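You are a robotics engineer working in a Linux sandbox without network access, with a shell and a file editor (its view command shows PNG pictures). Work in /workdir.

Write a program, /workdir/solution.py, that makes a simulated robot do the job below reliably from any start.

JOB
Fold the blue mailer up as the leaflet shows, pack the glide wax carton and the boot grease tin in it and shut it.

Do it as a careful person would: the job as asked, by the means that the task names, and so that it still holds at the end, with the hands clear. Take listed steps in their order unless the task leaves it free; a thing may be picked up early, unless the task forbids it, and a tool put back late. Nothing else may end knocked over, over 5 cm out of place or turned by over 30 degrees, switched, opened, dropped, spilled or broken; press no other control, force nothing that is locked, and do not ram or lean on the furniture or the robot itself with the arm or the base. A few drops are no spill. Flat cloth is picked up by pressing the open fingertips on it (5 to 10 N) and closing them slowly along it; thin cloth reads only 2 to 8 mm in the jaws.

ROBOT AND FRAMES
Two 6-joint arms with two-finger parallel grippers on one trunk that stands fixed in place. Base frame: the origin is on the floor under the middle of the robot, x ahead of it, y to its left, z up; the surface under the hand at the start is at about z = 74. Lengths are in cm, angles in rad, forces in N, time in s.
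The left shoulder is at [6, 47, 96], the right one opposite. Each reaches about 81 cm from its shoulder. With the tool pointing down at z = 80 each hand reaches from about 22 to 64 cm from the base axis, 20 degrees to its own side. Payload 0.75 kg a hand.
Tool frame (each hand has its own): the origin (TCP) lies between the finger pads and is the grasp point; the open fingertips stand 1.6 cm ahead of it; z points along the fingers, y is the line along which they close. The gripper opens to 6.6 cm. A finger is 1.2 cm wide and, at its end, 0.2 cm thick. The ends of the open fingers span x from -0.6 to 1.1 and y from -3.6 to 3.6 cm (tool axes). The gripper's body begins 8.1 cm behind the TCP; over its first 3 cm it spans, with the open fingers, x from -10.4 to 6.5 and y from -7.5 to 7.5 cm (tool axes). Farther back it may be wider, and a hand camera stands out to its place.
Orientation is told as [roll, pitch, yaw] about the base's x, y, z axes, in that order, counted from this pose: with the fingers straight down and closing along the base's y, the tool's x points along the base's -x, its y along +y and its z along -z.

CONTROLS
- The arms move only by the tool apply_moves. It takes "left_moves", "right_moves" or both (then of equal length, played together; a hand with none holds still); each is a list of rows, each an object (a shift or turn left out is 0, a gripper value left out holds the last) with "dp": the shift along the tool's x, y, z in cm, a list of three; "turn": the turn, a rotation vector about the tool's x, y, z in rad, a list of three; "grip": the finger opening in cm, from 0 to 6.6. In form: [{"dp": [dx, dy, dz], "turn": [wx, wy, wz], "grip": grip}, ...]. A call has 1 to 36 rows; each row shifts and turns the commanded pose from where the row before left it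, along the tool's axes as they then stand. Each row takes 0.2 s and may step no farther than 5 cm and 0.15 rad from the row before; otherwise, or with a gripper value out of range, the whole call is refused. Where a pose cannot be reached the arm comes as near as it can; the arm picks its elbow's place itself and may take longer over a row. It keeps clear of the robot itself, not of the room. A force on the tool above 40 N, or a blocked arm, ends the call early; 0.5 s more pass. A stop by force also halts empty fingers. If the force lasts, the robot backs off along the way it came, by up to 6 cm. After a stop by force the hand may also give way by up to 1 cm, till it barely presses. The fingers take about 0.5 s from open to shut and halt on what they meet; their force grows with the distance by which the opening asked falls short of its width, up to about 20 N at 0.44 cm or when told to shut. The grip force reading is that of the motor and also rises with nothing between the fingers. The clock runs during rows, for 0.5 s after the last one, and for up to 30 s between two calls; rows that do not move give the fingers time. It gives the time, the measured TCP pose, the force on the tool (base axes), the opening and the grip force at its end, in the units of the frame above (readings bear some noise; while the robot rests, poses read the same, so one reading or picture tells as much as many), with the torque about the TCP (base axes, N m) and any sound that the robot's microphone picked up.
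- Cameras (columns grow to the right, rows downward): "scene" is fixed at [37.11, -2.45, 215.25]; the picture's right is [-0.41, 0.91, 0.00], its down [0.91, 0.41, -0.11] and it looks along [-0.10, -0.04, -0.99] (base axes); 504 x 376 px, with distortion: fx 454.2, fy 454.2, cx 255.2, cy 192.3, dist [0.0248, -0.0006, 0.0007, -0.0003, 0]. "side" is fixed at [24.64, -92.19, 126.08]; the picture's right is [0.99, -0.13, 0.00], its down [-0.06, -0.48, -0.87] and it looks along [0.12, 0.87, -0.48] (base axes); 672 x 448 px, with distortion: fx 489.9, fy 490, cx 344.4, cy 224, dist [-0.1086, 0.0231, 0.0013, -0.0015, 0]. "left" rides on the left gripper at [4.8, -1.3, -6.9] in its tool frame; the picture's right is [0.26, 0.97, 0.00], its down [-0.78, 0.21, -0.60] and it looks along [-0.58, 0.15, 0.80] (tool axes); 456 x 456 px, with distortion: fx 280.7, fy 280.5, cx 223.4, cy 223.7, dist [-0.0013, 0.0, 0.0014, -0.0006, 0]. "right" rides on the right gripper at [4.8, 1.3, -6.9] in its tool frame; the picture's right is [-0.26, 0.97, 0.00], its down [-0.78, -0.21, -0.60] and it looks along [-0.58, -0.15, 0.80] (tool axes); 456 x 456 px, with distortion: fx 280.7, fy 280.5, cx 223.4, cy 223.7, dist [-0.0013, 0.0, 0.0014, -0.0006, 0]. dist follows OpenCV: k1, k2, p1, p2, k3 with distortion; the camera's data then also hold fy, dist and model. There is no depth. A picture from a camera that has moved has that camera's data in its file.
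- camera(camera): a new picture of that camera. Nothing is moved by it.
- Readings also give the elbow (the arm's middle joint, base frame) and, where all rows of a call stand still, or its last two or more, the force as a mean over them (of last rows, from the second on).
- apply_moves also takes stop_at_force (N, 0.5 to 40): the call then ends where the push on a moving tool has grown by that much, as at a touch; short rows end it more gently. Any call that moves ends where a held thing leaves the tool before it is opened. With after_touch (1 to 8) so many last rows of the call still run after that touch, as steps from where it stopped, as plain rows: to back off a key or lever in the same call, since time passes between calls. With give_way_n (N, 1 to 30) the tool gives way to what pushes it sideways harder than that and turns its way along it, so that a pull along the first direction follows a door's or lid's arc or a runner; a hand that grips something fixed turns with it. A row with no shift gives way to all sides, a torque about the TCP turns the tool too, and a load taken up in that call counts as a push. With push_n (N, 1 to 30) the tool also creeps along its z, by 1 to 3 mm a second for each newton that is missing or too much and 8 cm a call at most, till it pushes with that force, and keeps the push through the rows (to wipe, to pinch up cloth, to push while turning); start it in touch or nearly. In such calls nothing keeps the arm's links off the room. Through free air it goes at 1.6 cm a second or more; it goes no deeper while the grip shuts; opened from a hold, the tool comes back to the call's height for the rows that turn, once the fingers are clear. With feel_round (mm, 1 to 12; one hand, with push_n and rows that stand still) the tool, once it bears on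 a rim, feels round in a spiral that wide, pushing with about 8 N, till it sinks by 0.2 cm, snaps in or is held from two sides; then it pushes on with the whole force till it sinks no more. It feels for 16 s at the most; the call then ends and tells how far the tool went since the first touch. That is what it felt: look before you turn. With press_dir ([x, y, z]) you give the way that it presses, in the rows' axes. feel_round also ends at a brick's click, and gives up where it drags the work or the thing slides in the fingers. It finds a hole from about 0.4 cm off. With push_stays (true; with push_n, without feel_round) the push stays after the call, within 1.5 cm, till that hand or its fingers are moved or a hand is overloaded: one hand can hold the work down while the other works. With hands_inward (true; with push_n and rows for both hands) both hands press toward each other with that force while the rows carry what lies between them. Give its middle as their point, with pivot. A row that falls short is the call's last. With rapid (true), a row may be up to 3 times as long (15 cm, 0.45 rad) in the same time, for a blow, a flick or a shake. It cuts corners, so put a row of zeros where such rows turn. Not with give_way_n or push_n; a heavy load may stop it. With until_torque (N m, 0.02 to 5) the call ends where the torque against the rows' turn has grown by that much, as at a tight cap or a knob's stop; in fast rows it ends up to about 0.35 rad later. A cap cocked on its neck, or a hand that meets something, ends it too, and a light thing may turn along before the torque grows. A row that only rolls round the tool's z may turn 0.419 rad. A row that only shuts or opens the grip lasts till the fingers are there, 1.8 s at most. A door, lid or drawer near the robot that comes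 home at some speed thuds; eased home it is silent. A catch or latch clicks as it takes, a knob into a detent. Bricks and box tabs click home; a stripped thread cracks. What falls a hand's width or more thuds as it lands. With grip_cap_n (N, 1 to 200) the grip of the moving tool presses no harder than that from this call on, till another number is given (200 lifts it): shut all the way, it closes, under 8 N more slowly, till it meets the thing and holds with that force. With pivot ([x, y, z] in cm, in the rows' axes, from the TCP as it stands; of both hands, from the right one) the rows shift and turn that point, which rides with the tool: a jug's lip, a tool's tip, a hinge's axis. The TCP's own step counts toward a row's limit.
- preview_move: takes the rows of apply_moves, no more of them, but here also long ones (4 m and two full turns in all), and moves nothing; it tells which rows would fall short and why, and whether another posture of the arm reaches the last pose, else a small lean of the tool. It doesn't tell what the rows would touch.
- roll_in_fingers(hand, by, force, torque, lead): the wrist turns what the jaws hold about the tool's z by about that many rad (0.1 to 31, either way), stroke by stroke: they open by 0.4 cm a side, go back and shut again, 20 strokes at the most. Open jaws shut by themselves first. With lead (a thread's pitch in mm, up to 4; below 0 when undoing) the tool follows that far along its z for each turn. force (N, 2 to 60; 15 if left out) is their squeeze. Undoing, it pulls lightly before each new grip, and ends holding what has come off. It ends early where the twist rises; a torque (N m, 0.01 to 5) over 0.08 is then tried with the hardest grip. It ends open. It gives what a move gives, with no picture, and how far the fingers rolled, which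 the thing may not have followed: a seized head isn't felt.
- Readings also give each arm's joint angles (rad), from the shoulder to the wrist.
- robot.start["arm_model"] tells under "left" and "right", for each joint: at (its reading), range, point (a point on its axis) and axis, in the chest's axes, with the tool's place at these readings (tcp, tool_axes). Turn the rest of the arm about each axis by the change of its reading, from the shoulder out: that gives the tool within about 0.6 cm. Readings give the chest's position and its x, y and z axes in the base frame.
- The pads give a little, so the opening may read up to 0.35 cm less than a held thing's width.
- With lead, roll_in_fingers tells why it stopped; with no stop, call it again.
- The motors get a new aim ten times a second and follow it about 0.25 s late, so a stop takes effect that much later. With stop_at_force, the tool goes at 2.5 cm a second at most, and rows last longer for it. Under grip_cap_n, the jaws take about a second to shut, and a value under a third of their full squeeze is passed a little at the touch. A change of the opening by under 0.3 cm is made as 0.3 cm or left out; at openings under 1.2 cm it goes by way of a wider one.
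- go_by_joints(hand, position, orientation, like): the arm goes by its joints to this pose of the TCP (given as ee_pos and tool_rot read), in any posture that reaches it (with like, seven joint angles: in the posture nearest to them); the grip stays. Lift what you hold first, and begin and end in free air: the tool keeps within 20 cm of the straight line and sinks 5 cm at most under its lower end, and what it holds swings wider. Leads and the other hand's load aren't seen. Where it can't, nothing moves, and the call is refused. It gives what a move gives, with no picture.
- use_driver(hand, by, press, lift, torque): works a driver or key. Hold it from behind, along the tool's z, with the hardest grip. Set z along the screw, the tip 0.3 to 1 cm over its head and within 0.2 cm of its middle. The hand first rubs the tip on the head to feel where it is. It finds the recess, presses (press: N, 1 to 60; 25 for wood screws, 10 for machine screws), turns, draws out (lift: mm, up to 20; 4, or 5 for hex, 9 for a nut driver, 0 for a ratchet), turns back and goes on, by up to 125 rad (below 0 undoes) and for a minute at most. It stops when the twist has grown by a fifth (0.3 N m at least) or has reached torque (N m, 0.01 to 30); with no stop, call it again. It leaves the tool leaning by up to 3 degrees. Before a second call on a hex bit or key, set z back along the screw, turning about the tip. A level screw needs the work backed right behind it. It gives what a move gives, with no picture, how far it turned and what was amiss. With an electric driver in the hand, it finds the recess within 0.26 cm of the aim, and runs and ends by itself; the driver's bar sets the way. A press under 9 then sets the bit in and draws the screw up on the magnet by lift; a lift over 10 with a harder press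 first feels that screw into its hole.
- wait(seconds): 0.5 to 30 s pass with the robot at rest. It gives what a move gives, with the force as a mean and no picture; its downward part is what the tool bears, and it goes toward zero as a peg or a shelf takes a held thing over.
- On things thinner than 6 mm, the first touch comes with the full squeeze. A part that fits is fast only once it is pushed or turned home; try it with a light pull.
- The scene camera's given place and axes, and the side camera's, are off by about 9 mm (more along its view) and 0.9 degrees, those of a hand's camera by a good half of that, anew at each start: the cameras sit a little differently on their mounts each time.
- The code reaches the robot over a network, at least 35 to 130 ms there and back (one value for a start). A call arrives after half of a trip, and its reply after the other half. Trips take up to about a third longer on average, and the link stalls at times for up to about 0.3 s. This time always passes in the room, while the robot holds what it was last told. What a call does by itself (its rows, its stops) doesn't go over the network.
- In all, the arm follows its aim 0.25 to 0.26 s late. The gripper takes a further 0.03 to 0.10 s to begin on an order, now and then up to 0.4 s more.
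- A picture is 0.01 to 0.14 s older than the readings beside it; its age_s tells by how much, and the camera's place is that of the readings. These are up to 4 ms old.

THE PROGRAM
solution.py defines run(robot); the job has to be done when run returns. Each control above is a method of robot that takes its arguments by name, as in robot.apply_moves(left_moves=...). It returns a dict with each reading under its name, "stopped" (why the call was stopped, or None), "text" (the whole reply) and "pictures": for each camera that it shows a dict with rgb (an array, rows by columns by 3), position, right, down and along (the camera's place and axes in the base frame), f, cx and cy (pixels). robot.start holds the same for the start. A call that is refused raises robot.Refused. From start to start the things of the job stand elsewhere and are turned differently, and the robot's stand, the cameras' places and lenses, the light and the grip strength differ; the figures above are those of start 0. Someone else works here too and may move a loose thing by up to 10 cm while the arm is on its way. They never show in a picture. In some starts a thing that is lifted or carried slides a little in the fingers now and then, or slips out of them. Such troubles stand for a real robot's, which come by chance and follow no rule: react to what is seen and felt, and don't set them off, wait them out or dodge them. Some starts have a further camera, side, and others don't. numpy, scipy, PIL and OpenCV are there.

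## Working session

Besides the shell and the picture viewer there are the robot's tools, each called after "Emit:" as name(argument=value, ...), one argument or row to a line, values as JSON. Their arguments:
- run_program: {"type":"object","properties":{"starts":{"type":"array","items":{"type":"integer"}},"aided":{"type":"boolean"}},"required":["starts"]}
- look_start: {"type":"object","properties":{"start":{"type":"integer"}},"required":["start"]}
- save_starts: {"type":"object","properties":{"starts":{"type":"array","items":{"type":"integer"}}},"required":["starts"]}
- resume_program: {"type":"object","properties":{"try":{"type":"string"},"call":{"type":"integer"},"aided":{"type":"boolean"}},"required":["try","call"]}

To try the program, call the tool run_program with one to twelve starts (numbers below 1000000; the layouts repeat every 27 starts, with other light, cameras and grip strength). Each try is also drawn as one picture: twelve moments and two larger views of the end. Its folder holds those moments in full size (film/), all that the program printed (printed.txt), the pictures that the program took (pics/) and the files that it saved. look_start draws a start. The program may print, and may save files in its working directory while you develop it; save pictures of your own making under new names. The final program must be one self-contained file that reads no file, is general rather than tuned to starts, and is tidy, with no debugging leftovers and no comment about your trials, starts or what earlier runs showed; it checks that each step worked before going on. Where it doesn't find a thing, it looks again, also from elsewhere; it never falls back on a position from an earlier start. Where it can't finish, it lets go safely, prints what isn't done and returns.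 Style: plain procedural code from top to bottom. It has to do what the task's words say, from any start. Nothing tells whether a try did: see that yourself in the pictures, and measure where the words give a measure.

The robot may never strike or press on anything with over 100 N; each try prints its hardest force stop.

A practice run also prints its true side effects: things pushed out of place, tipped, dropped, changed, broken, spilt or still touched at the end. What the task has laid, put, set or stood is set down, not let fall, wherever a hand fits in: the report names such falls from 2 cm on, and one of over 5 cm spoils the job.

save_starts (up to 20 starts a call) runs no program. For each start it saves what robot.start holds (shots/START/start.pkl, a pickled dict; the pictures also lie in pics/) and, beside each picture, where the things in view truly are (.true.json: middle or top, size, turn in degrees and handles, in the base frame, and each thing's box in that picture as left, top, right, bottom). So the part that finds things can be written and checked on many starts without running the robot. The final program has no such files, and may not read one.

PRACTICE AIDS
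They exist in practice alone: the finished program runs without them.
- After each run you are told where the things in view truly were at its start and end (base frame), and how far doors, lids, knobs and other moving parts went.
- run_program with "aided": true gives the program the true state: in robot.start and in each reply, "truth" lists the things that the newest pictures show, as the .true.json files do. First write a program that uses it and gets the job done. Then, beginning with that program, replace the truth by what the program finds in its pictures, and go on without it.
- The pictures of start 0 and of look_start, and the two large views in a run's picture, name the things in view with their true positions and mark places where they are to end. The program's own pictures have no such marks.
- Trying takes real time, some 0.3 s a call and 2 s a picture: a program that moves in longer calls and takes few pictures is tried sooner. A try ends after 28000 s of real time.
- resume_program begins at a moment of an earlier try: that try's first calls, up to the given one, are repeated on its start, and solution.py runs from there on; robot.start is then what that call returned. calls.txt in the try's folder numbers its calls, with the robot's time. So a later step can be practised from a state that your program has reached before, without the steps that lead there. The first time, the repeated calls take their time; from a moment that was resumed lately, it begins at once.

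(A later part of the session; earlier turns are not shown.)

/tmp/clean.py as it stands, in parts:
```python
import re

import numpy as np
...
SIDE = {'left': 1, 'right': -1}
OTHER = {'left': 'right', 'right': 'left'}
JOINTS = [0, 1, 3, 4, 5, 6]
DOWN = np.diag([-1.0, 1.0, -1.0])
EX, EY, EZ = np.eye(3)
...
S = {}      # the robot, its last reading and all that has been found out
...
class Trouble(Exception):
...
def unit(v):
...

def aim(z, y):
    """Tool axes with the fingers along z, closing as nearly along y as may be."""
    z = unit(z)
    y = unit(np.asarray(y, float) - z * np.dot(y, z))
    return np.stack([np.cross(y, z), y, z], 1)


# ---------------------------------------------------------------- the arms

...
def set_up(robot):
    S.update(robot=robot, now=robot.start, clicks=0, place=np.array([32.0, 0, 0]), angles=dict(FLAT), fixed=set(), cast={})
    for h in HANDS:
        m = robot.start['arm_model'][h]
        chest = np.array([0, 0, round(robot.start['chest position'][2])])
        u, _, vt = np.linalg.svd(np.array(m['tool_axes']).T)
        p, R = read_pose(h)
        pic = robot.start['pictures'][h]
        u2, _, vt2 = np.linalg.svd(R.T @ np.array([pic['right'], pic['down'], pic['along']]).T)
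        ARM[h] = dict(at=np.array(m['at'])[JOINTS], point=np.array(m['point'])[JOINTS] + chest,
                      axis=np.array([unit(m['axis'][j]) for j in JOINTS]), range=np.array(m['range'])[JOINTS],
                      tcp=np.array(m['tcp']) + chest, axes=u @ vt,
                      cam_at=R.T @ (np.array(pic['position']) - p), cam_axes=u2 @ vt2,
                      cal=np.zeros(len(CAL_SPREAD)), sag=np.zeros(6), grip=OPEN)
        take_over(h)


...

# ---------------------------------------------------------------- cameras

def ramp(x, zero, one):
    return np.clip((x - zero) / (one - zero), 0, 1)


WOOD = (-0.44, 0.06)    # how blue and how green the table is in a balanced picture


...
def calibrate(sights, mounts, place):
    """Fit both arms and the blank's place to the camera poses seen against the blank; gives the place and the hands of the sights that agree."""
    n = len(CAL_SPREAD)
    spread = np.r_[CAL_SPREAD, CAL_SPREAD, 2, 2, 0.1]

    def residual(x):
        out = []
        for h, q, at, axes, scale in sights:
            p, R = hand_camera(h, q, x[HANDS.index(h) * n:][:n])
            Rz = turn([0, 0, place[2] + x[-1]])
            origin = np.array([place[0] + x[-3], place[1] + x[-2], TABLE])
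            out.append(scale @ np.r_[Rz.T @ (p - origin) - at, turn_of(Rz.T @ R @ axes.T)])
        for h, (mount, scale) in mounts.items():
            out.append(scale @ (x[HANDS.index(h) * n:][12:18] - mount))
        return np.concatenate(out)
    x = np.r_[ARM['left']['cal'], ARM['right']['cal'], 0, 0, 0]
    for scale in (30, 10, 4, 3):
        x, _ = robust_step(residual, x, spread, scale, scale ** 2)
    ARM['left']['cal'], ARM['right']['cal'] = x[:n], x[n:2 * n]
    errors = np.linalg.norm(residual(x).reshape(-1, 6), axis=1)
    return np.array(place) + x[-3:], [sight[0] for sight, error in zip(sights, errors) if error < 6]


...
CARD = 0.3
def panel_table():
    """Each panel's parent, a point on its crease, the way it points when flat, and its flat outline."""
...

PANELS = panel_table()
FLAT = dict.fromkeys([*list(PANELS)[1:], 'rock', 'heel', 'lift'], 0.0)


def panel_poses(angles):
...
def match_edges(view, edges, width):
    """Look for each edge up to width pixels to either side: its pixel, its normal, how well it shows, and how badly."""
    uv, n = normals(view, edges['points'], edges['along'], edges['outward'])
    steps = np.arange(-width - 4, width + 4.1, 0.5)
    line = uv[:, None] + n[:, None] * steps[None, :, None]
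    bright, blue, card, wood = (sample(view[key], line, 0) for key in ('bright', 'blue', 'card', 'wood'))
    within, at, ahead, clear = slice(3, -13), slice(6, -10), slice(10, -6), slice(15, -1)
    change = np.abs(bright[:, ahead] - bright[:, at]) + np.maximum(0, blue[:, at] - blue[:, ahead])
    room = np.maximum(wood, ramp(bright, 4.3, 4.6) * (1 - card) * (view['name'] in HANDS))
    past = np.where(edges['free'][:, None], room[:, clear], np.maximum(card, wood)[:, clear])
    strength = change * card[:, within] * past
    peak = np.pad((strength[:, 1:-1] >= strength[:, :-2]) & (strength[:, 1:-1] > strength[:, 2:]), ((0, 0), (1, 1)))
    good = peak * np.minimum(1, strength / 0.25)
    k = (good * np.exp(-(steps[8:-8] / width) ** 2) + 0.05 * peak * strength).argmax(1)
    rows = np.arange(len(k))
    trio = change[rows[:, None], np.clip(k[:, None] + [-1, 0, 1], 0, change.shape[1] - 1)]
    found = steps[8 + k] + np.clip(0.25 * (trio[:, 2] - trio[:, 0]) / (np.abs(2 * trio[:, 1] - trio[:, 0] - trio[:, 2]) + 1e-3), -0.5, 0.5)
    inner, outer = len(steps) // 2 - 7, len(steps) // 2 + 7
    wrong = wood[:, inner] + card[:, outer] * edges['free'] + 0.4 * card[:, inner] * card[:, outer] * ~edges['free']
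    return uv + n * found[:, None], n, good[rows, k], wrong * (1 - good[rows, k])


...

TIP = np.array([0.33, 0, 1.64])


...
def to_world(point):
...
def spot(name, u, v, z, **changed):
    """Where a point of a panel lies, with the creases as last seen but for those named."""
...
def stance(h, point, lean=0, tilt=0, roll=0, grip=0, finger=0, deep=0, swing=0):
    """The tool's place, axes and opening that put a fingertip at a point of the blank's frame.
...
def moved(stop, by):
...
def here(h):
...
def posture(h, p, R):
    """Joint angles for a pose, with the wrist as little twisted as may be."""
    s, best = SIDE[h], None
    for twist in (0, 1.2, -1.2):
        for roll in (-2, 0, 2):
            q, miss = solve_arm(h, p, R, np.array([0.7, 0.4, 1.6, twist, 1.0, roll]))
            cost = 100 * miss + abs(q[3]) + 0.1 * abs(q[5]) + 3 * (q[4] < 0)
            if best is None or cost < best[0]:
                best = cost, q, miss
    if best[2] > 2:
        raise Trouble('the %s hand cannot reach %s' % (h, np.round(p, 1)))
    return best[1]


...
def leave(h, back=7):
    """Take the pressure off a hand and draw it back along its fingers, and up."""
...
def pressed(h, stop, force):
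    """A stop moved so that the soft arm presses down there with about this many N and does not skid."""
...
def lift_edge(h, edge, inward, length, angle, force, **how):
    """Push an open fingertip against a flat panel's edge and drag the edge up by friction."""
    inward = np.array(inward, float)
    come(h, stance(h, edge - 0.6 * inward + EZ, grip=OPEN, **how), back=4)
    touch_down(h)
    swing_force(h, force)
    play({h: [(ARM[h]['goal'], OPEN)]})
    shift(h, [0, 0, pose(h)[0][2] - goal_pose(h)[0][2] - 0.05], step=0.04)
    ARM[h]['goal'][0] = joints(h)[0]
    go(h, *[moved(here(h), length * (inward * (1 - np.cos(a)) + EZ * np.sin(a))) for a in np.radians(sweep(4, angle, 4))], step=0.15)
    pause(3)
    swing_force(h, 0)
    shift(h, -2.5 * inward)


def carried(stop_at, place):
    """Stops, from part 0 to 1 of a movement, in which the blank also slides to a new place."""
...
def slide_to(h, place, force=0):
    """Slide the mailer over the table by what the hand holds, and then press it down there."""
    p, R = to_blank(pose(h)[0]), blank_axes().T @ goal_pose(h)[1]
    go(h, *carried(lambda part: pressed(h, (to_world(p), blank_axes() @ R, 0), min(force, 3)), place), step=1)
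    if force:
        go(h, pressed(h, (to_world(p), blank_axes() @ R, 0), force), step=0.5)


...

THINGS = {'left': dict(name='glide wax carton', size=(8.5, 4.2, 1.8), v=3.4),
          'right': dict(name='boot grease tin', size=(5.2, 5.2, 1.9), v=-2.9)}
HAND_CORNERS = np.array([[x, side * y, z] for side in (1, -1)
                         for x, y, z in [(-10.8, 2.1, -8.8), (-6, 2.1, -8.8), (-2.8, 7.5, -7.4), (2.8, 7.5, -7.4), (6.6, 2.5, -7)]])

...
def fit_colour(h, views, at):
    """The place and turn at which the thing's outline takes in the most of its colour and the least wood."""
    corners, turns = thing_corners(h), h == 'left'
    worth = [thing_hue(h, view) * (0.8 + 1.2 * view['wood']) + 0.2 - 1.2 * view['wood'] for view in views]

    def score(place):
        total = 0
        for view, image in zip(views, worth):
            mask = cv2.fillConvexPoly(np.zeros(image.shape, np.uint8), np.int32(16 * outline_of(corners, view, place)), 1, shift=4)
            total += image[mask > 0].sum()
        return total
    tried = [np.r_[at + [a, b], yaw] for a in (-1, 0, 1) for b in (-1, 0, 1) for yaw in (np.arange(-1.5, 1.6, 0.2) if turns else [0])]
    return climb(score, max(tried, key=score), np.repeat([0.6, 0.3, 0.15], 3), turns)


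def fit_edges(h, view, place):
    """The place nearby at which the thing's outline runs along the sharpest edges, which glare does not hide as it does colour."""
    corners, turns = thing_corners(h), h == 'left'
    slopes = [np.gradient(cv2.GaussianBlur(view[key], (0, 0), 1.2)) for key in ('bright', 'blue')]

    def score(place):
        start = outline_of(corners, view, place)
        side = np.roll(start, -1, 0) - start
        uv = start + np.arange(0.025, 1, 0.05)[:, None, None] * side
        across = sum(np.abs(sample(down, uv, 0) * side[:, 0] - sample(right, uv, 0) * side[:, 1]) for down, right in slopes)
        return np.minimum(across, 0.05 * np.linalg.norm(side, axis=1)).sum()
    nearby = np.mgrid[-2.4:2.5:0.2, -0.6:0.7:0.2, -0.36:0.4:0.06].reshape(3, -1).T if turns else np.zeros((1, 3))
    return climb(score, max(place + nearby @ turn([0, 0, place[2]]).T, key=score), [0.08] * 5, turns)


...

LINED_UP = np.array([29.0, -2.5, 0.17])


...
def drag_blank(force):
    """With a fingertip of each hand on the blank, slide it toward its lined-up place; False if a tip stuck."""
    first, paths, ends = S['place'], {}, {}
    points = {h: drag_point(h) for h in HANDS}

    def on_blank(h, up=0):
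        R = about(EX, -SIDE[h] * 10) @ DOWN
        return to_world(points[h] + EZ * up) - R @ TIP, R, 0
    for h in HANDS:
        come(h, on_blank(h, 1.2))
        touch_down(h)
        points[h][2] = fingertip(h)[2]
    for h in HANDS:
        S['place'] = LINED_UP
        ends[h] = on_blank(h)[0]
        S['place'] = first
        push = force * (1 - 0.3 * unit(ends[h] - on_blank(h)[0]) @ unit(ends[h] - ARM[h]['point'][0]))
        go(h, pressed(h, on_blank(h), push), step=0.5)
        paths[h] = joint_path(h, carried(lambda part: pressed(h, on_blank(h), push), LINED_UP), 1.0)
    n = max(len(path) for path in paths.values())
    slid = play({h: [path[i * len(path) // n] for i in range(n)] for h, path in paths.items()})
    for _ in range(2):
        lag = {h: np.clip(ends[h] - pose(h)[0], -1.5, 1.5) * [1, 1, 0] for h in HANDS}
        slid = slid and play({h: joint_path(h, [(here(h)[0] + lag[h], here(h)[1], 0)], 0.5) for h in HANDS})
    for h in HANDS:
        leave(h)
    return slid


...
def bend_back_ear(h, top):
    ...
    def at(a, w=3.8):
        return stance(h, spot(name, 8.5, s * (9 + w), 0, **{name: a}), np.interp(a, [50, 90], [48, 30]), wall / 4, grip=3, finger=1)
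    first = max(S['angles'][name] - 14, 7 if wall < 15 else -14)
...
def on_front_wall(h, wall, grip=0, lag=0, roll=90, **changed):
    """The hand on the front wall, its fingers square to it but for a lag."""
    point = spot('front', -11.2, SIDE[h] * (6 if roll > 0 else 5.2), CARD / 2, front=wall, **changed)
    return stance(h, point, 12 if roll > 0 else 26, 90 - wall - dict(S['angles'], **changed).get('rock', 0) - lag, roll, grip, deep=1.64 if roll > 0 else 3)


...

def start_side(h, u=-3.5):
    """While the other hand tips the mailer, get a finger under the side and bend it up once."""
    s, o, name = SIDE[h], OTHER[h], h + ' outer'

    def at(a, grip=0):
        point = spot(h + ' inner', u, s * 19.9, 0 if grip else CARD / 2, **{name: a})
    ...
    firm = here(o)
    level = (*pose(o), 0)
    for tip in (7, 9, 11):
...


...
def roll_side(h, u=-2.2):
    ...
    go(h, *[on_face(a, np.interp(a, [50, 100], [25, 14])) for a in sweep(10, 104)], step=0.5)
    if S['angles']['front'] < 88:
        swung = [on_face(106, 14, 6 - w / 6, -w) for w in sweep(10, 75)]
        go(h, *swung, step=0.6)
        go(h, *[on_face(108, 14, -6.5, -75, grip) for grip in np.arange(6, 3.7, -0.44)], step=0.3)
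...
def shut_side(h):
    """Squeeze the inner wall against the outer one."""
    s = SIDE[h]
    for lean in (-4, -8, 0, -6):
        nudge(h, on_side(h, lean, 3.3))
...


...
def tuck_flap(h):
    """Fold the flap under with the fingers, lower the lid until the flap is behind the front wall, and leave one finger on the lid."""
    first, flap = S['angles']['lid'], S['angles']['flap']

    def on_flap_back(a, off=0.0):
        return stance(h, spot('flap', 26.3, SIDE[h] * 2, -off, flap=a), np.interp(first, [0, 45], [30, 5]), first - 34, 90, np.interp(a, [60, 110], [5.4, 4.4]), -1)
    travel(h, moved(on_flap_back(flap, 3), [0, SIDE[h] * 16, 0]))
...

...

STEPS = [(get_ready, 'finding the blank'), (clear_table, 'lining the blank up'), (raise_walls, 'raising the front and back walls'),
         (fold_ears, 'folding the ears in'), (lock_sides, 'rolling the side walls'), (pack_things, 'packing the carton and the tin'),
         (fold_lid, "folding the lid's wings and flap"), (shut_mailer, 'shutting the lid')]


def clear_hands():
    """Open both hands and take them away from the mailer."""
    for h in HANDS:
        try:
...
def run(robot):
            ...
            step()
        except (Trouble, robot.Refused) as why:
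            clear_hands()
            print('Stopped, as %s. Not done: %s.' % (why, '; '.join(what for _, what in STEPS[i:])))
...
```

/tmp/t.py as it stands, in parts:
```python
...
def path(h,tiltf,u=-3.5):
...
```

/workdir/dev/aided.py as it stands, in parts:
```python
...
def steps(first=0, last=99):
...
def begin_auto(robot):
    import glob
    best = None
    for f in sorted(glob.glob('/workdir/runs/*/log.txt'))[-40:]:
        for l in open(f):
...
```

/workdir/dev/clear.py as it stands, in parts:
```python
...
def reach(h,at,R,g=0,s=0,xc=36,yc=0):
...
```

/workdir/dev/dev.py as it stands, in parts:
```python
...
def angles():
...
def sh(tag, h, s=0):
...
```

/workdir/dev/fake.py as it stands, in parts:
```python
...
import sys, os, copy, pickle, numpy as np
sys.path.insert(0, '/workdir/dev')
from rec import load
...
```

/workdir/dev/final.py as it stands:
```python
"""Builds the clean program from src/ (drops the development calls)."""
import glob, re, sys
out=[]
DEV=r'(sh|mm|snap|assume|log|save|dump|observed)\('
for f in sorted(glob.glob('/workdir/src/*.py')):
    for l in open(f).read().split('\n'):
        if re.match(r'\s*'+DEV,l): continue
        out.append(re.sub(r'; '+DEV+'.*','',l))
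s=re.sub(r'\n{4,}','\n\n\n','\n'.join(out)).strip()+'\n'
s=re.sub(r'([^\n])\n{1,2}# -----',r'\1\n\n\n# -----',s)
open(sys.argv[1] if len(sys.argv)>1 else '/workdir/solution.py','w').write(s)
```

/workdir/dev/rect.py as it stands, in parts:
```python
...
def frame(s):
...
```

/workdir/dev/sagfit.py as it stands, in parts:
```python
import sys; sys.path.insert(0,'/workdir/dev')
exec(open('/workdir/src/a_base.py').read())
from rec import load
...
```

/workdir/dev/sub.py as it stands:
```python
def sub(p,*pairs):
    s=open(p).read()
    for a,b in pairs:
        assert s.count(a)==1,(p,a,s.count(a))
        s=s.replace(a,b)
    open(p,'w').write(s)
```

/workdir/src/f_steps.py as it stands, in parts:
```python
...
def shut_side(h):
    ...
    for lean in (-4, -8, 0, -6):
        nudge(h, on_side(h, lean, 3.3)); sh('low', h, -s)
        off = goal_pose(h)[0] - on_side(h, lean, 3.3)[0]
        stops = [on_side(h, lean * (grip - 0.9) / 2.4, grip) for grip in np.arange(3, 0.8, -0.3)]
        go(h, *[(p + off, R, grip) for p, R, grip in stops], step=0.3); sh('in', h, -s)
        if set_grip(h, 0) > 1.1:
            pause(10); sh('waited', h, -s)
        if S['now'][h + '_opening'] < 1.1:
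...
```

```bash
cd /workdir && for k in 0 4; do python3 dev/fake.py start $k v > /tmp/before$k.txt; done; python3 - <<'E'
import sys; sys.path.insert(0,'/workdir/dev')
from sub import sub
def doc(p,**d):
    import re
    s=open(p).read()
    for name,text in d.items():
        s,n=re.subn(r'(?m)^(def %s\(.*\):\n)'%name, lambda m: m[1]+'    """'+text+'"""\n', s); assert n==1,name
    open(p,'w').write(s)

sub('src/a_base.py',
('import re\n','''"""Fold the blue mailer up, pack the glide wax carton and the boot grease tin in it, and shut it.

The arms and cameras are first calibrated against the flat blank. From then on, a model of the
mailer's panels is fitted to the pictures after each fold; it tells whether the fold has held and
where the fingers go next. Lengths are in cm and forces in N. The angles of creases and stances
are in degrees; joint angles and the turn of a place (x, y, turn) are in rad.
"""
import re
'''),
('''def aim(z, y):
    """Tool axes with the fingers along z, closing as nearly along y as may be."""
    z = unit(z)
    y = unit(np.asarray(y, float) - z * np.dot(y, z))
    return np.stack([np.cross(y, z), y, z], 1)


''',''),
("JOINTS = [0, 1, 3, 4, 5, 6]\n","JOINTS = [0, 1, 3, 4, 5, 6]    # those of the seven readings that move\n"),
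("    S.update(robot=robot, now=robot.start, clicks=0, place=np.array([32.0, 0, 0]), angles=dict(FLAT), fixed=set(), cast={})",
 "    S.update(robot=robot, now=robot.start, clicks=0, cast={}, place=np.array([32.0, 0, 0]), angles=dict(FLAT), fixed=set())"),
)
doc('src/a_base.py',set_up="Take the arms' models and the hand cameras' mounts from the first reading.",
    take_reply="Keep a reply as the latest reading, and count the clicks heard.",
    read_pose="The tool's place and axes as the motors read them.")

sub('src/b_cal.py',
([l for l in open('src/b_cal.py').read().split('\n') if l.startswith('HALF = ')][0],
'''# The left half of the flat blank's outline, from the front wall to the flap.
HALF = [(-11.95, 1.0), (-11.95, 9.0), (-11.65, 9.0), (-11.65, 11.9), (-10.3, 14.2), (-6.4, 14.2), (-5.7, 14.2),
        (-5.7, 15.63), (-5.4, 15.63), (-5.15, 22.45), (5.15, 22.45), (5.4, 15.63), (5.7, 15.63), (5.7, 14.2),
        (6.4, 14.2), (10.3, 14.2), (11.65, 11.9), (11.65, 9.0), (11.94, 9.0), (12.1, 8.2), (12.6, 9.8),
        (13.8, 11.2), (15.3, 12.4), (17.0, 13.55), (20.4, 13.55), (22.2, 8.2), (22.9, 8.2), (22.9, 7.7),
        (26.5, 7.7), (27.9, 7.1), (28.5, 5.7)]'''),
('''"""Fit both arms and the blank's place to the camera poses seen against the blank; gives the place and the hands of the sights that agree."""''',
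 '''"""Fit both arms and the blank's place to the sights; gives the place, and the hand of each sight that agrees."""'''),
('''# ---------------------------------------------------------------- cameras

def ramp(x, zero, one):
    return np.clip((x - zero) / (one - zero), 0, 1)


WOOD = (-0.44, 0.06)    # how blue and how green the table is in a balanced picture
''','''# ---------------------------------------------------------------- cameras

WOOD = (-0.44, 0.06)    # how blue and how green the table is in a balanced picture


def ramp(x, zero, one):
    return np.clip((x - zero) / (one - zero), 0, 1)
'''),
('''# The left half of''','''# ---------------------------------------------------------------- calibration

# The left half of'''))
doc('src/b_cal.py',hand_camera="The true place and axes of a hand's camera at these joint angles.",
    shifted="A view with its camera shifted and turned by a 6-vector.",
    project="The pixels at which a view shows points of the base frame.",
    flat_outline="Points along the flat blank's outline, and its direction at each.")

sub('src/d_see.py',
("""    found = steps[8 + k] + np.clip(0.25 * (trio[:, 2] - trio[:, 0]) / (np.abs(2 * trio[:, 1] - trio[:, 0] - trio[:, 2]) + 1e-3), -0.5, 0.5)
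""","""    bend = np.abs(2 * trio[:, 1] - trio[:, 0] - trio[:, 2]) + 1e-3
    found = steps[8 + k] + np.clip(0.25 * (trio[:, 2] - trio[:, 0]) / bend, -0.5, 0.5)
"""))
sub('src/c_box.py',("PANELS = panel_table()\n","PANELS = panel_table()\n\n# The mailer's shape: each crease's angle, and how the bottom is rocked, heeled and lifted off the table.\n"))

sub('src/e_moves.py',
("TIP = np.array([0.33, 0, 1.64])\n","# A stop is a tool's place, axes and opening. TIP is the point between the fingertips, in tool axes.\nTIP = np.array([0.33, 0, 1.64])\n"),
("    s, best = SIDE[h], None\n","    best = None\n"),
("""    go(h, *[moved(here(h), length * (inward * (1 - np.cos(a)) + EZ * np.sin(a))) for a in np.radians(sweep(4, angle, 4))], step=0.15)""",
 """    arc = [length * (inward * (1 - np.cos(a)) + EZ * np.sin(a)) for a in np.radians(sweep(4, angle, 4))]
    go(h, *[moved(here(h), by) for by in arc], step=0.15)"""),
("lambda part: pressed(h, (to_world(p)","lambda _: pressed(h, (to_world(p)"))
doc('src/e_moves.py',moved="A stop shifted by a vector of the blank's frame.",
    go="Lead a hand through stops, step cm a row; it may miss them by slack cm where they are out of reach.",
    set_grip="Open or shut the fingers, with at most cap N; gives the opening that they reach.",
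    sweep="Angles from first to last, no more than step apart.",
    stand_by="Park a hand out to its own side.",
    let_go="Open the fingers where they stand, and leave.")

sub('src/e_things.py',
("""HAND_CORNERS = np.array([[x, side * y, z] for side in (1, -1)
                         for x, y, z in [(-10.8, 2.1, -8.8), (-6, 2.1, -8.8), (-2.8, 7.5, -7.4), (2.8, 7.5, -7.4), (6.6, 2.5, -7)]])""",
"""HALF_HAND = np.array([(-10.8, 2.1, -8.8), (-6, 2.1, -8.8), (-2.8, 7.5, -7.4), (2.8, 7.5, -7.4), (6.6, 2.5, -7)])
HAND_CORNERS = np.vstack([HALF_HAND, HALF_HAND * [1, -1, 1]])"""),
("THINGS = {'left'","# Each hand's thing: its size, and where across the box it is to lie.\nTHINGS = {'left'"),
("""            mask = cv2.fillConvexPoly(np.zeros(image.shape, np.uint8), np.int32(16 * outline_of(corners, view, place)), 1, shift=4)
            total += image[mask > 0].sum()""","""            outline = np.int32(16 * outline_of(corners, view, place))
            total += image[cv2.fillConvexPoly(np.zeros(image.shape, np.uint8), outline, 1, shift=4) > 0].sum()"""),
("""    tried = [np.r_[at + [a, b], yaw] for a in (-1, 0, 1) for b in (-1, 0, 1) for yaw in (np.arange(-1.5, 1.6, 0.2) if turns else [0])]""",
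"""    yaws = np.arange(-1.5, 1.6, 0.2) if turns else [0]
    tried = [np.r_[at + [a, b], yaw] for a in (-1, 0, 1) for b in (-1, 0, 1) for yaw in yaws]"""),
('''"""The place nearby at which the thing's outline runs along the sharpest edges, which glare does not hide as it does colour."""''',
 '''"""The place nearby at which the thing's outline runs along the sharpest edges, which show even in glare."""'''))
doc('src/e_things.py',thing_corners="The corners of the carton, or points on the rims of the tin.",
    outline_of="The outline, in pixels, of a thing that lies at a place.",
    bearing="The direction from the hand's shoulder to a place.",
    holds="Whether the fingers stand as far apart as the hand's thing is wide.",
    by_box="The hand, turned as the box is, over a point of the blank's frame.")

sub('src/f_steps.py',
("LINED_UP = np.array([29.0, -2.5, 0.17])\n","LINED_UP = np.array([29.0, -2.5, 0.17])    # where both hands reach the flat blank well\n"),
("carried(lambda part: pressed(h, on_blank(h), push)","carried(lambda _: pressed(h, on_blank(h), push)"),
("""        return stance(h, spot(name, 8.5, s * (9 + w), 0, **{name: a}), np.interp(a, [50, 90], [48, 30]), wall / 4, grip=3, finger=1)""",
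"""        point = spot(name, 8.5, s * (9 + w), 0, **{name: a})
        return stance(h, point, np.interp(a, [50, 90], [48, 30]), wall / 4, grip=3, finger=1)"""),
("""    point = spot('front', -11.2, SIDE[h] * (6 if roll > 0 else 5.2), CARD / 2, front=wall, **changed)
    return stance(h, point, 12 if roll > 0 else 26, 90 - wall - dict(S['angles'], **changed).get('rock', 0) - lag, roll, grip, deep=1.64 if roll > 0 else 3)""",
"""    d, lean, deep = (6, 12, 1.64) if roll > 0 else (5.2, 26, 3)
    point = spot('front', -11.2, SIDE[h] * d, CARD / 2, front=wall, **changed)
    return stance(h, point, lean, 90 - wall - changed.get('rock', S['angles']['rock']) - lag, roll, grip, deep=deep)"""),
('''    """Squeeze the inner wall against the outer one."""
    s = SIDE[h]
''','''    """Squeeze the inner wall against the outer one."""
'''),("sh('low', h, -s)","sh('low', h, -SIDE[h])"),("sh('in', h, -s)","sh('in', h, -SIDE[h])"),("sh('waited', h, -s)","sh('waited', h, -SIDE[h])"),
("def start_side(h, u=-3.5):","# ---------------------------------------------------------------- the side walls\n\ndef start_side(h, u=-3.5):"),
("    if S['angles']['front'] < 88:\n","    if S['angles']['front'] < 88:\n        # The free finger pushes the front wall upright, so that its ear sinks under the fold.\n"))
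doc('src/f_steps.py',bend_back_ear="Get a finger under the back ear, bend it over to top and let it spring back.",
    bend_front_ear="Push the front ear round to top with the shut fingers and let it spring back.",
    fix_front_wall="Hold the mailer down by its upright front wall.",
    lock_side="Roll a side over its two ears and lock it, while the other hand holds the mailer.")

sub('src/g_lid.py',
('''"""Fold the flap under with the fingers, lower the lid until the flap is behind the front wall, and leave one finger on the lid."""''',
 '''"""Fold the flap under, lower the lid until the flap is behind the front wall, and leave one finger on the lid."""'''),
("""        return stance(h, spot('flap', 26.3, SIDE[h] * 2, -off, flap=a), np.interp(first, [0, 45], [30, 5]), first - 34, 90, np.interp(a, [60, 110], [5.4, 4.4]), -1)""",
"""        lean, grip = np.interp(first, [0, 45], [30, 5]), np.interp(a, [60, 110], [5.4, 4.4])
        return stance(h, spot('flap', 26.3, SIDE[h] * 2, -off, flap=a), lean, first - 34, 90, grip, -1)"""))
doc('src/g_lid.py',hold_lid="Pinch the upright lid from the side.",
    ease_off_wing="Let the folded wing spring back against the finger, and leave.",
    on_lid="One fingertip on top of the lid.",
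    press_lid="Push the lid home and hold it there until its crease has set.",
    shut_lid="Shut the lid, and again if it comes up.")

sub('src/h_run.py',
("""STEPS = [(get_ready, 'finding the blank'), (clear_table, 'lining the blank up'), (raise_walls, 'raising the front and back walls'),
         (fold_ears, 'folding the ears in'), (lock_sides, 'rolling the side walls'), (pack_things, 'packing the carton and the tin'),
         (fold_lid, "folding the lid's wings and flap"), (shut_mailer, 'shutting the lid')]""",
"""STEPS = [(get_ready, 'finding the blank'),
         (clear_table, 'lining the blank up'),
         (raise_walls, 'raising the front and back walls'),
         (fold_ears, 'folding the ears in'),
         (lock_sides, 'rolling the side walls'),
         (pack_things, 'packing the carton and the tin'),
         (fold_lid, "folding the lid's wings and flap"),
         (shut_mailer, 'shutting the lid')]"""),
("except (Trouble, robot.Refused) as why:\n            clear_hands()","except (Trouble, robot.Refused, np.linalg.LinAlgError) as why:\n            clear_hands()"))
E
./mk.sh; for k in 0 4; do python3 dev/fake.py start $k v > /tmp/after$k.txt; cmp /tmp/before$k.txt /tmp/after$k.txt && wc -l /tmp/after$k.txt; done; python3 dev/final.py /tmp/clean.py; awk 'length>130{print FNR": "$0}' /tmp/clean.py | cut -c1-200; grep -nE "\b(sh|mm|snap|assume|log|save|dump|observed|rr|truth)\(" /tmp/clean.py; grep -n "^ *#" /tmp/clean.py | cut -c1-150; grep -n "  # " /tmp/clean.py | cut -c1-150
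```

```text
107 /tmp/after0.txt
114 /tmp/after4.txt
256:    r, g, b = np.log(cv2.GaussianBlur(rgb.astype(np.float32), (0, 0), 0.6) + 6).transpose(2, 0, 1)
16:# ---------------------------------------------------------------- geometry
57:# ---------------------------------------------------------------- the arms
59:# Calibration: joint offsets, the foot's shift and turn, the camera's shift and
60:# turn on its mount, and joint errors that vary over a turn. These are their spreads.
245:# ---------------------------------------------------------------- cameras
338:# ---------------------------------------------------------------- calibration
340:# The left half of the flat blank's outline, from the front wall to the flap.
463:# ---------------------------------------------------------------- the mailer
465:# The blank's own axes: u toward the lid, v to the left, z up, from the middle of its bottom.
492:# The mailer's shape: each crease's angle, and how the bottom is rocked, heeled and lifted off the table.
513:# ---------------------------------------------------------------- seeing the mailer
662:# ---------------------------------------------------------------- moves about the mailer
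664:# A stop is a tool's place, axes and opening. TIP is the point between the fingertips, in tool axes.
889:# ---------------------------------------------------------------- looking about
891:# Hand poses for the calibration: ahead, to the side, height, lean, tilt and roll.
962:# ---------------------------------------------------------------- the carton and the tin
964:# Each hand's thing: its size, and where across the box it is to lie.
1251:# ---------------------------------------------------------------- walls and ears
1427:    # While the lid's end still lies on the table, the blank is drawn back, lest it slip under the leaflet.
1488:# ---------------------------------------------------------------- the side walls
1553:        # The free finger pushes the front wall upright, so that its ear sinks under the fold.
1607:        # The back wall, still held by its ear, must not lean in, or the inner wall rubs on it.
1616:# ---------------------------------------------------------------- the lid
1734:# ---------------------------------------------------------------- the job
21:JOINTS = [0, 1, 3, 4, 5, 6]    # those of the seven readings that move
27:S = {}      # the robot, its last reading and all that has been found out
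28:ARM = {}    # for each hand: its model, its calibration and its command
247:WOOD = (-0.44, 0.06)    # how blue and how green the table is in a balanced picture
1253:LINED_UP = np.array([29.0, -2.5, 0.17])    # where both hands reach the flat blank well
1427:    # While the lid's end still lies on the table, the blank is drawn back, lest it slip under the leaflet.
1553:        # The free finger pushes the front wall upright, so that its ear sinks under the fold.
1607:        # The back wall, still held by its ear, must not lean in, or the inner wall rubs on it.
```

```bash
cd /workdir && python3 dev/final.py && cp solution.py old/clean_064.py && python3 -c "
import ast;s=open('solution.py').read();ast.parse(s);exec(s,{});print(len(s.splitlines()),'lines; imports:',[l for l in s.splitlines() if l.startswith(('import','from'))]); print('open(' in s, 'workdir' in s)"
```

```text
1841 lines; imports: ['import re', 'import numpy as np', 'import cv2', 'from scipy.ndimage import map_coordinates', 'from scipy.spatial.transform import Rotation']
False False
```

Emit:
run_program(
  starts=[117,118,119,120,121,122,123,124,125,126,127,128],
)

```text
start 117: the program ran to its end; ended at 1285 s after 638 calls; force stops 0; side effects: none; picture: runs/064_start117/film.png
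truly, at the start (base frame, cm): blue mailer middle [23.1, -10.3, 74.1], turned -99.0 degrees; glide wax carton middle [34.5, 23.0, 74.9], turned -93.0 degrees; blue mailer inside top [23.5, -10.4, 74.3], turned -99.0 degrees; boot grease tin middle [34.9, -40.9, 74.9], turned -36.0 degrees; blue mailer left back ear middle [33.4, -0.3, 74.1], turned to 0.0 degrees (shut 90.0, open 0.0); blue mailer left lid wing middle [42.0, -2.6, 74.1], turned to 0.0 degrees (shut 90.0, open 0.0); blue mailer left wall top middle [25.6, 5.4, 74.1], turned to 0.0 degrees (shut 90.0, open 0.0); blue mailer left outer wall middle [25.0, 2.0, 74.1], turned to -0.0 degrees (shut 90.0, open 0.0); blue mailer left inner wall middle [26.1, 8.8, 74.1], turned to 0.0 degrees (shut 90.0, open 0.0); blue mailer back wall middle [31.8, -11.7, 74.1], turned to -0.0 degrees (shut 90.0, open 0.0); blue mailer lid middle [40.3, -13.0, 74.1], turned to -0.0 degrees (shut 90.0, open 0.0); blue mailer left front ear middle [16.3, 2.3, 74.1], turned to -0.0 degrees (shut 90.0, open 0.0); blue mailer tuck flap middle [48.5, -14.3, 74.1], turned to -0.0 degrees (shut 90.0, open 0.0); blue mailer front wall middle [14.4, -9.0, 74.1], turned to 0.0 degrees (shut 90.0, open 0.0); blue mailer right lid wing middle [38.8, -23.4, 74.1], turned to 0.0 degrees (shut 90.0, open 0.0); blue mailer right back ear middle [29.9, -23.0, 74.1], turned to 0.0 degrees (shut 90.0, open 0.0)
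truly, at the end (base frame, cm): blue mailer middle [35.5, 0.8, 74.1], turned -87.0 degrees; glide wax carton middle [35.2, 4.5, 75.2], turned -177.0 degrees; blue mailer inside top [35.9, 0.8, 74.3], turned -87.0 degrees; boot grease tin middle [35.8, -1.8, 75.2], turned 35.0 degrees; blue mailer left wall top middle [35.0, 9.8, 80.5], turned to 83.3 degrees (shut 90.0, open 0.0); blue mailer left outer wall middle [34.9, 10.2, 77.3], turned to 89.6 degrees (shut 90.0, open 0.0); blue mailer right wall top middle [36.0, -8.2, 80.5], turned to 85.2 degrees (shut 90.0, open 0.0); blue mailer left front ear middle [31.8, 9.6, 77.2], turned to 89.5 degrees (shut 90.0, open 0.0); blue mailer left inner wall middle [35.0, 9.4, 77.4], turned to 96.0 degrees (shut 90.0, open 0.0); blue mailer left back ear middle [38.0, 10.0, 77.1], turned to 89.5 degrees (shut 90.0, open 0.0); blue mailer left lid wing middle [35.1, 8.5, 78.0], turned to 103.2 degrees (shut 90.0, open 0.0); blue mailer right outer wall middle [36.1, -8.5, 77.3], turned to 89.6 degrees (shut 90.0, open 0.0); blue mailer right front ear middle [32.9, -8.4, 77.2], turned to 89.5 degrees (shut 90.0, open 0.0); blue mailer right inner wall middle [36.0, -7.8, 77.4], turned to 94.1 degrees (shut 90.0, open 0.0); blue mailer right back ear middle [39.1, -8.0, 77.1], turned to 89.5 degrees (shut 90.0, open 0.0); blue mailer right lid wing middle [36.1, -6.8, 78.0], turned to 103.2 degrees (shut 90.0, open 0.0)
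truly, parts that move: blue mailer left back ear turns from 90 (shut) to 0 (open) degrees: 0 at the start, 0 to 151.3 on the way, 89.5 at the end; blue mailer left lid wing turns from 90 (shut) to 0 (open) degrees: 0 at the start, 0 to 172 on the way, 103.2 at the end; blue mailer left wall top turns from 90 (shut) to 0 (open) degrees: 0 at the start, 0 to 99.4 on the way, 83.3 at the end; blue mailer left outer wall turns from 90 (shut) to 0 (open) degrees: -0 at the start, -0.6 to 90.4 on the way, 89.6 at the end; blue mailer left inner wall turns from 90 (shut) to 0 (open) degrees: 0 at the start, 0 to 99.3 on the way, 96 at the end; blue mailer back wall turns from 90 (shut) to 0 (open) degrees: -0 at the start, -0 to 91.1 on the way, 91 at the end; blue mailer lid turns from 90 (shut) to 0 (open) degrees: -0 at the start, -1.3 to 91.4 on the way, 91.4 at the end; blue mailer left front ear turns from 90 (shut) to 0 (open) degrees: -0 at the start, -10.6 to 146.6 on the way, 89.5 at the end
The mailer is folded, packed and shut.

start 118: the program ran to its end; ended at 1397 s after 693 calls; force stops 0; side effects: none; picture: runs/064_start118/film.png
truly, at the start (base frame, cm): blue mailer middle [34.5, -5.7, 74.1], turned -129.0 degrees; glide wax carton middle [37.7, 24.1, 74.9], turned -14.0 degrees; blue mailer inside top [34.8, -6.0, 74.3], turned -129.0 degrees; boot grease tin middle [42.3, -40.3, 74.9], turned 41.0 degrees; blue mailer left front ear middle [35.0, 8.6, 74.1], turned to -0.0 degrees (shut 90.0, open 0.0); blue mailer left outer wall middle [42.3, 4.0, 74.1], turned to -0.0 degrees (shut 90.0, open 0.0); blue mailer left wall top middle [44.5, 6.7, 74.1], turned to 0.0 degrees (shut 90.0, open 0.0); blue mailer front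 wall middle [27.6, -0.2, 74.1], turned to 0.0 degrees (shut 90.0, open 0.0); blue mailer left inner wall middle [46.7, 9.3, 74.1], turned to 0.0 degrees (shut 90.0, open 0.0); blue mailer left back ear middle [48.4, -2.3, 74.1], turned to 0.0 degrees (shut 90.0, open 0.0); blue mailer right lid wing middle [41.4, -24.9, 74.1], turned to 0.0 degrees (shut 90.0, open 0.0); blue mailer right back ear middle [33.9, -20.1, 74.1], turned to 0.0 degrees (shut 90.0, open 0.0); blue mailer back wall middle [41.3, -11.3, 74.1], turned to -0.0 degrees (shut 90.0, open 0.0); blue mailer right front ear middle [20.5, -9.2, 74.1], turned to -0.0 degrees (shut 90.0, open 0.0); blue mailer right outer wall middle [26.6, -15.4, 74.1], turned to -0.0 degrees (shut 90.0, open 0.0); blue mailer right wall top middle [24.4, -18.2, 74.1], turned to 0.0 degrees (shut 90.0, open 0.0)
truly, at the end (base frame, cm): blue mailer middle [34.2, 0.9, 74.1], turned -84.0 degrees; glide wax carton middle [34.3, 4.5, 75.2], turned 7.0 degrees; blue mailer inside top [34.6, 0.9, 74.3], turned -84.0 degrees; boot grease tin middle [34.7, -1.8, 75.2], turned 96.0 degrees; blue mailer left wall top middle [33.2, 9.8, 80.5], turned to 83.6 degrees (shut 90.0, open 0.0); blue mailer left outer wall middle [33.1, 10.2, 77.3], turned to 89.6 degrees (shut 90.0, open 0.0); blue mailer left back ear middle [36.2, 10.2, 77.1], turned to 89.5 degrees (shut 90.0, open 0.0); blue mailer right wall top middle [35.1, -8.1, 80.5], turned to 83.5 degrees (shut 90.0, open 0.0); blue mailer left inner wall middle [33.2, 9.5, 77.4], turned to 95.8 degrees (shut 90.0, open 0.0); blue mailer left front ear middle [30.0, 9.5, 77.2], turned to 89.5 degrees (shut 90.0, open 0.0); blue mailer left lid wing middle [33.4, 8.5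, 78.0], turned to 103.2 degrees (shut 90.0, open 0.0); blue mailer right outer wall middle [35.2, -8.4, 77.3], turned to 89.6 degrees (shut 90.0, open 0.0); blue mailer right front ear middle [32.0, -8.4, 77.2], turned to 89.5 degrees (shut 90.0, open 0.0); blue mailer right inner wall middle [35.1, -7.7, 77.4], turned to 95.8 degrees (shut 90.0, open 0.0); blue mailer right back ear middle [38.2, -7.8, 77.1], turned to 89.5 degrees (shut 90.0, open 0.0); blue mailer right lid wing middle [35.1, -6.7, 78.0], turned to 103.2 degrees (shut 90.0, open 0.0)
truly, parts that move: blue mailer left front ear turns from 90 (shut) to 0 (open) degrees: -0 at the start, -13.6 to 139.9 on the way, 89.5 at the end; blue mailer left outer wall turns from 90 (shut) to 0 (open) degrees: -0 at the start, -0 to 90.4 on the way, 89.6 at the end; blue mailer left wall top turns from 90 (shut) to 0 (open) degrees: 0 at the start, -0.1 to 99.3 on the way, 83.6 at the end; blue mailer front wall turns from 90 (shut) to 0 (open) degrees: 0 at the start, 0 to 142.9 on the way, 89.3 at the end; blue mailer left inner wall turns from 90 (shut) to 0 (open) degrees: 0 at the start, 0 to 99.2 on the way, 95.8 at the end; blue mailer left back ear turns from 90 (shut) to 0 (open) degrees: 0 at the start, 0 to 167.3 on the way, 89.5 at the end; blue mailer right lid wing turns from 90 (shut) to 0 (open) degrees: 0 at the start, 0 to 172 on the way, 103.2 at the end; blue mailer right back ear turns from 90 (shut) to 0 (open) degrees: 0 at the start, 0 to 155.4 on the way, 89.5 at the end
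The mailer is folded, packed and shut.

start 119: the program ran to its end; ended at 1329 s after 628 calls; force stops 0; side effects: none; picture: runs/064_start119/film.png
truly, at the start (base frame, cm): blue mailer middle [27.5, -2.4, 74.1], turned -117.0 degrees; glide wax carton middle [32.0, 27.8, 74.9], turned 71.0 degrees; blue mailer inside top [27.8, -2.6, 74.3], turned -117.0 degrees; boot grease tin middle [42.1, -40.5, 74.9], turned -16.0 degrees; blue mailer right lid wing middle [38.3, -19.7, 74.1], turned to 0.0 degrees (shut 90.0, open 0.0); blue mailer right back ear middle [30.0, -16.6, 74.1], turned to 0.0 degrees (shut 90.0, open 0.0); blue mailer left wall top middle [34.7, 11.8, 74.1], turned to 0.0 degrees (shut 90.0, open 0.0); blue mailer left outer wall middle [33.1, 8.7, 74.1], turned to -0.0 degrees (shut 90.0, open 0.0); blue mailer left inner wall middle [36.2, 14.9, 74.1], turned to 0.0 degrees (shut 90.0, open 0.0); blue mailer left back ear middle [40.4, 3.9, 74.1], turned to 0.0 degrees (shut 90.0, open 0.0); blue mailer lid middle [43.0, -10.3, 74.1], turned to -0.0 degrees (shut 90.0, open 0.0); blue mailer left front ear middle [24.9, 11.7, 74.1], turned to -0.0 degrees (shut 90.0, open 0.0); blue mailer back wall middle [35.3, -6.4, 74.1], turned to -0.0 degrees (shut 90.0, open 0.0); blue mailer right outer wall middle [21.8, -13.6, 74.1], turned to -0.0 degrees (shut 90.0, open 0.0); blue mailer right wall top middle [20.3, -16.7, 74.1], turned to 0.0 degrees (shut 90.0, open 0.0); blue mailer tuck flap middle [50.4, -14.0, 74.1], turned to -0.0 degrees (shut 90.0, open 0.0)
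truly, at the end (base frame, cm): blue mailer middle [34.8, 0.2, 74.1], turned -88.0 degrees; glide wax carton middle [34.9, 3.9, 75.2], turned 4.0 degrees; blue mailer inside top [35.2, 0.2, 74.3], turned -88.0 degrees; boot grease tin middle [34.9, -2.6, 75.2], turned 36.0 degrees; blue mailer left wall top middle [34.4, 9.2, 80.5], turned to 81.5 degrees (shut 90.0, open 0.0); blue mailer left outer wall middle [34.4, 9.6, 77.3], turned to 89.6 degrees (shut 90.0, open 0.0); blue mailer right wall top middle [35.1, -8.8, 80.5], turned to 83.8 degrees (shut 90.0, open 0.0); blue mailer left inner wall middle [34.5, 8.8, 77.5], turned to 97.8 degrees (shut 90.0, open 0.0); blue mailer left front ear middle [31.3, 9.1, 77.2], turned to 89.5 degrees (shut 90.0, open 0.0); blue mailer left back ear middle [37.5, 9.3, 77.1], turned to 89.5 degrees (shut 90.0, open 0.0); blue mailer left lid wing middle [34.6, 7.9, 78.0], turned to 103.2 degrees (shut 90.0, open 0.0); blue mailer right outer wall middle [35.1, -9.1, 77.3], turned to 89.6 degrees (shut 90.0, open 0.0); blue mailer right inner wall middle [35.1, -8.4, 77.4], turned to 95.5 degrees (shut 90.0, open 0.0); blue mailer right back ear middle [38.2, -8.7, 77.1], turned to 89.5 degrees (shut 90.0, open 0.0); blue mailer right lid wing middle [35.1, -7.5, 78.0], turned to 103.2 degrees (shut 90.0, open 0.0); blue mailer lid middle [34.8, 0.2, 80.2], turned to 91.4 degrees (shut 90.0, open 0.0)
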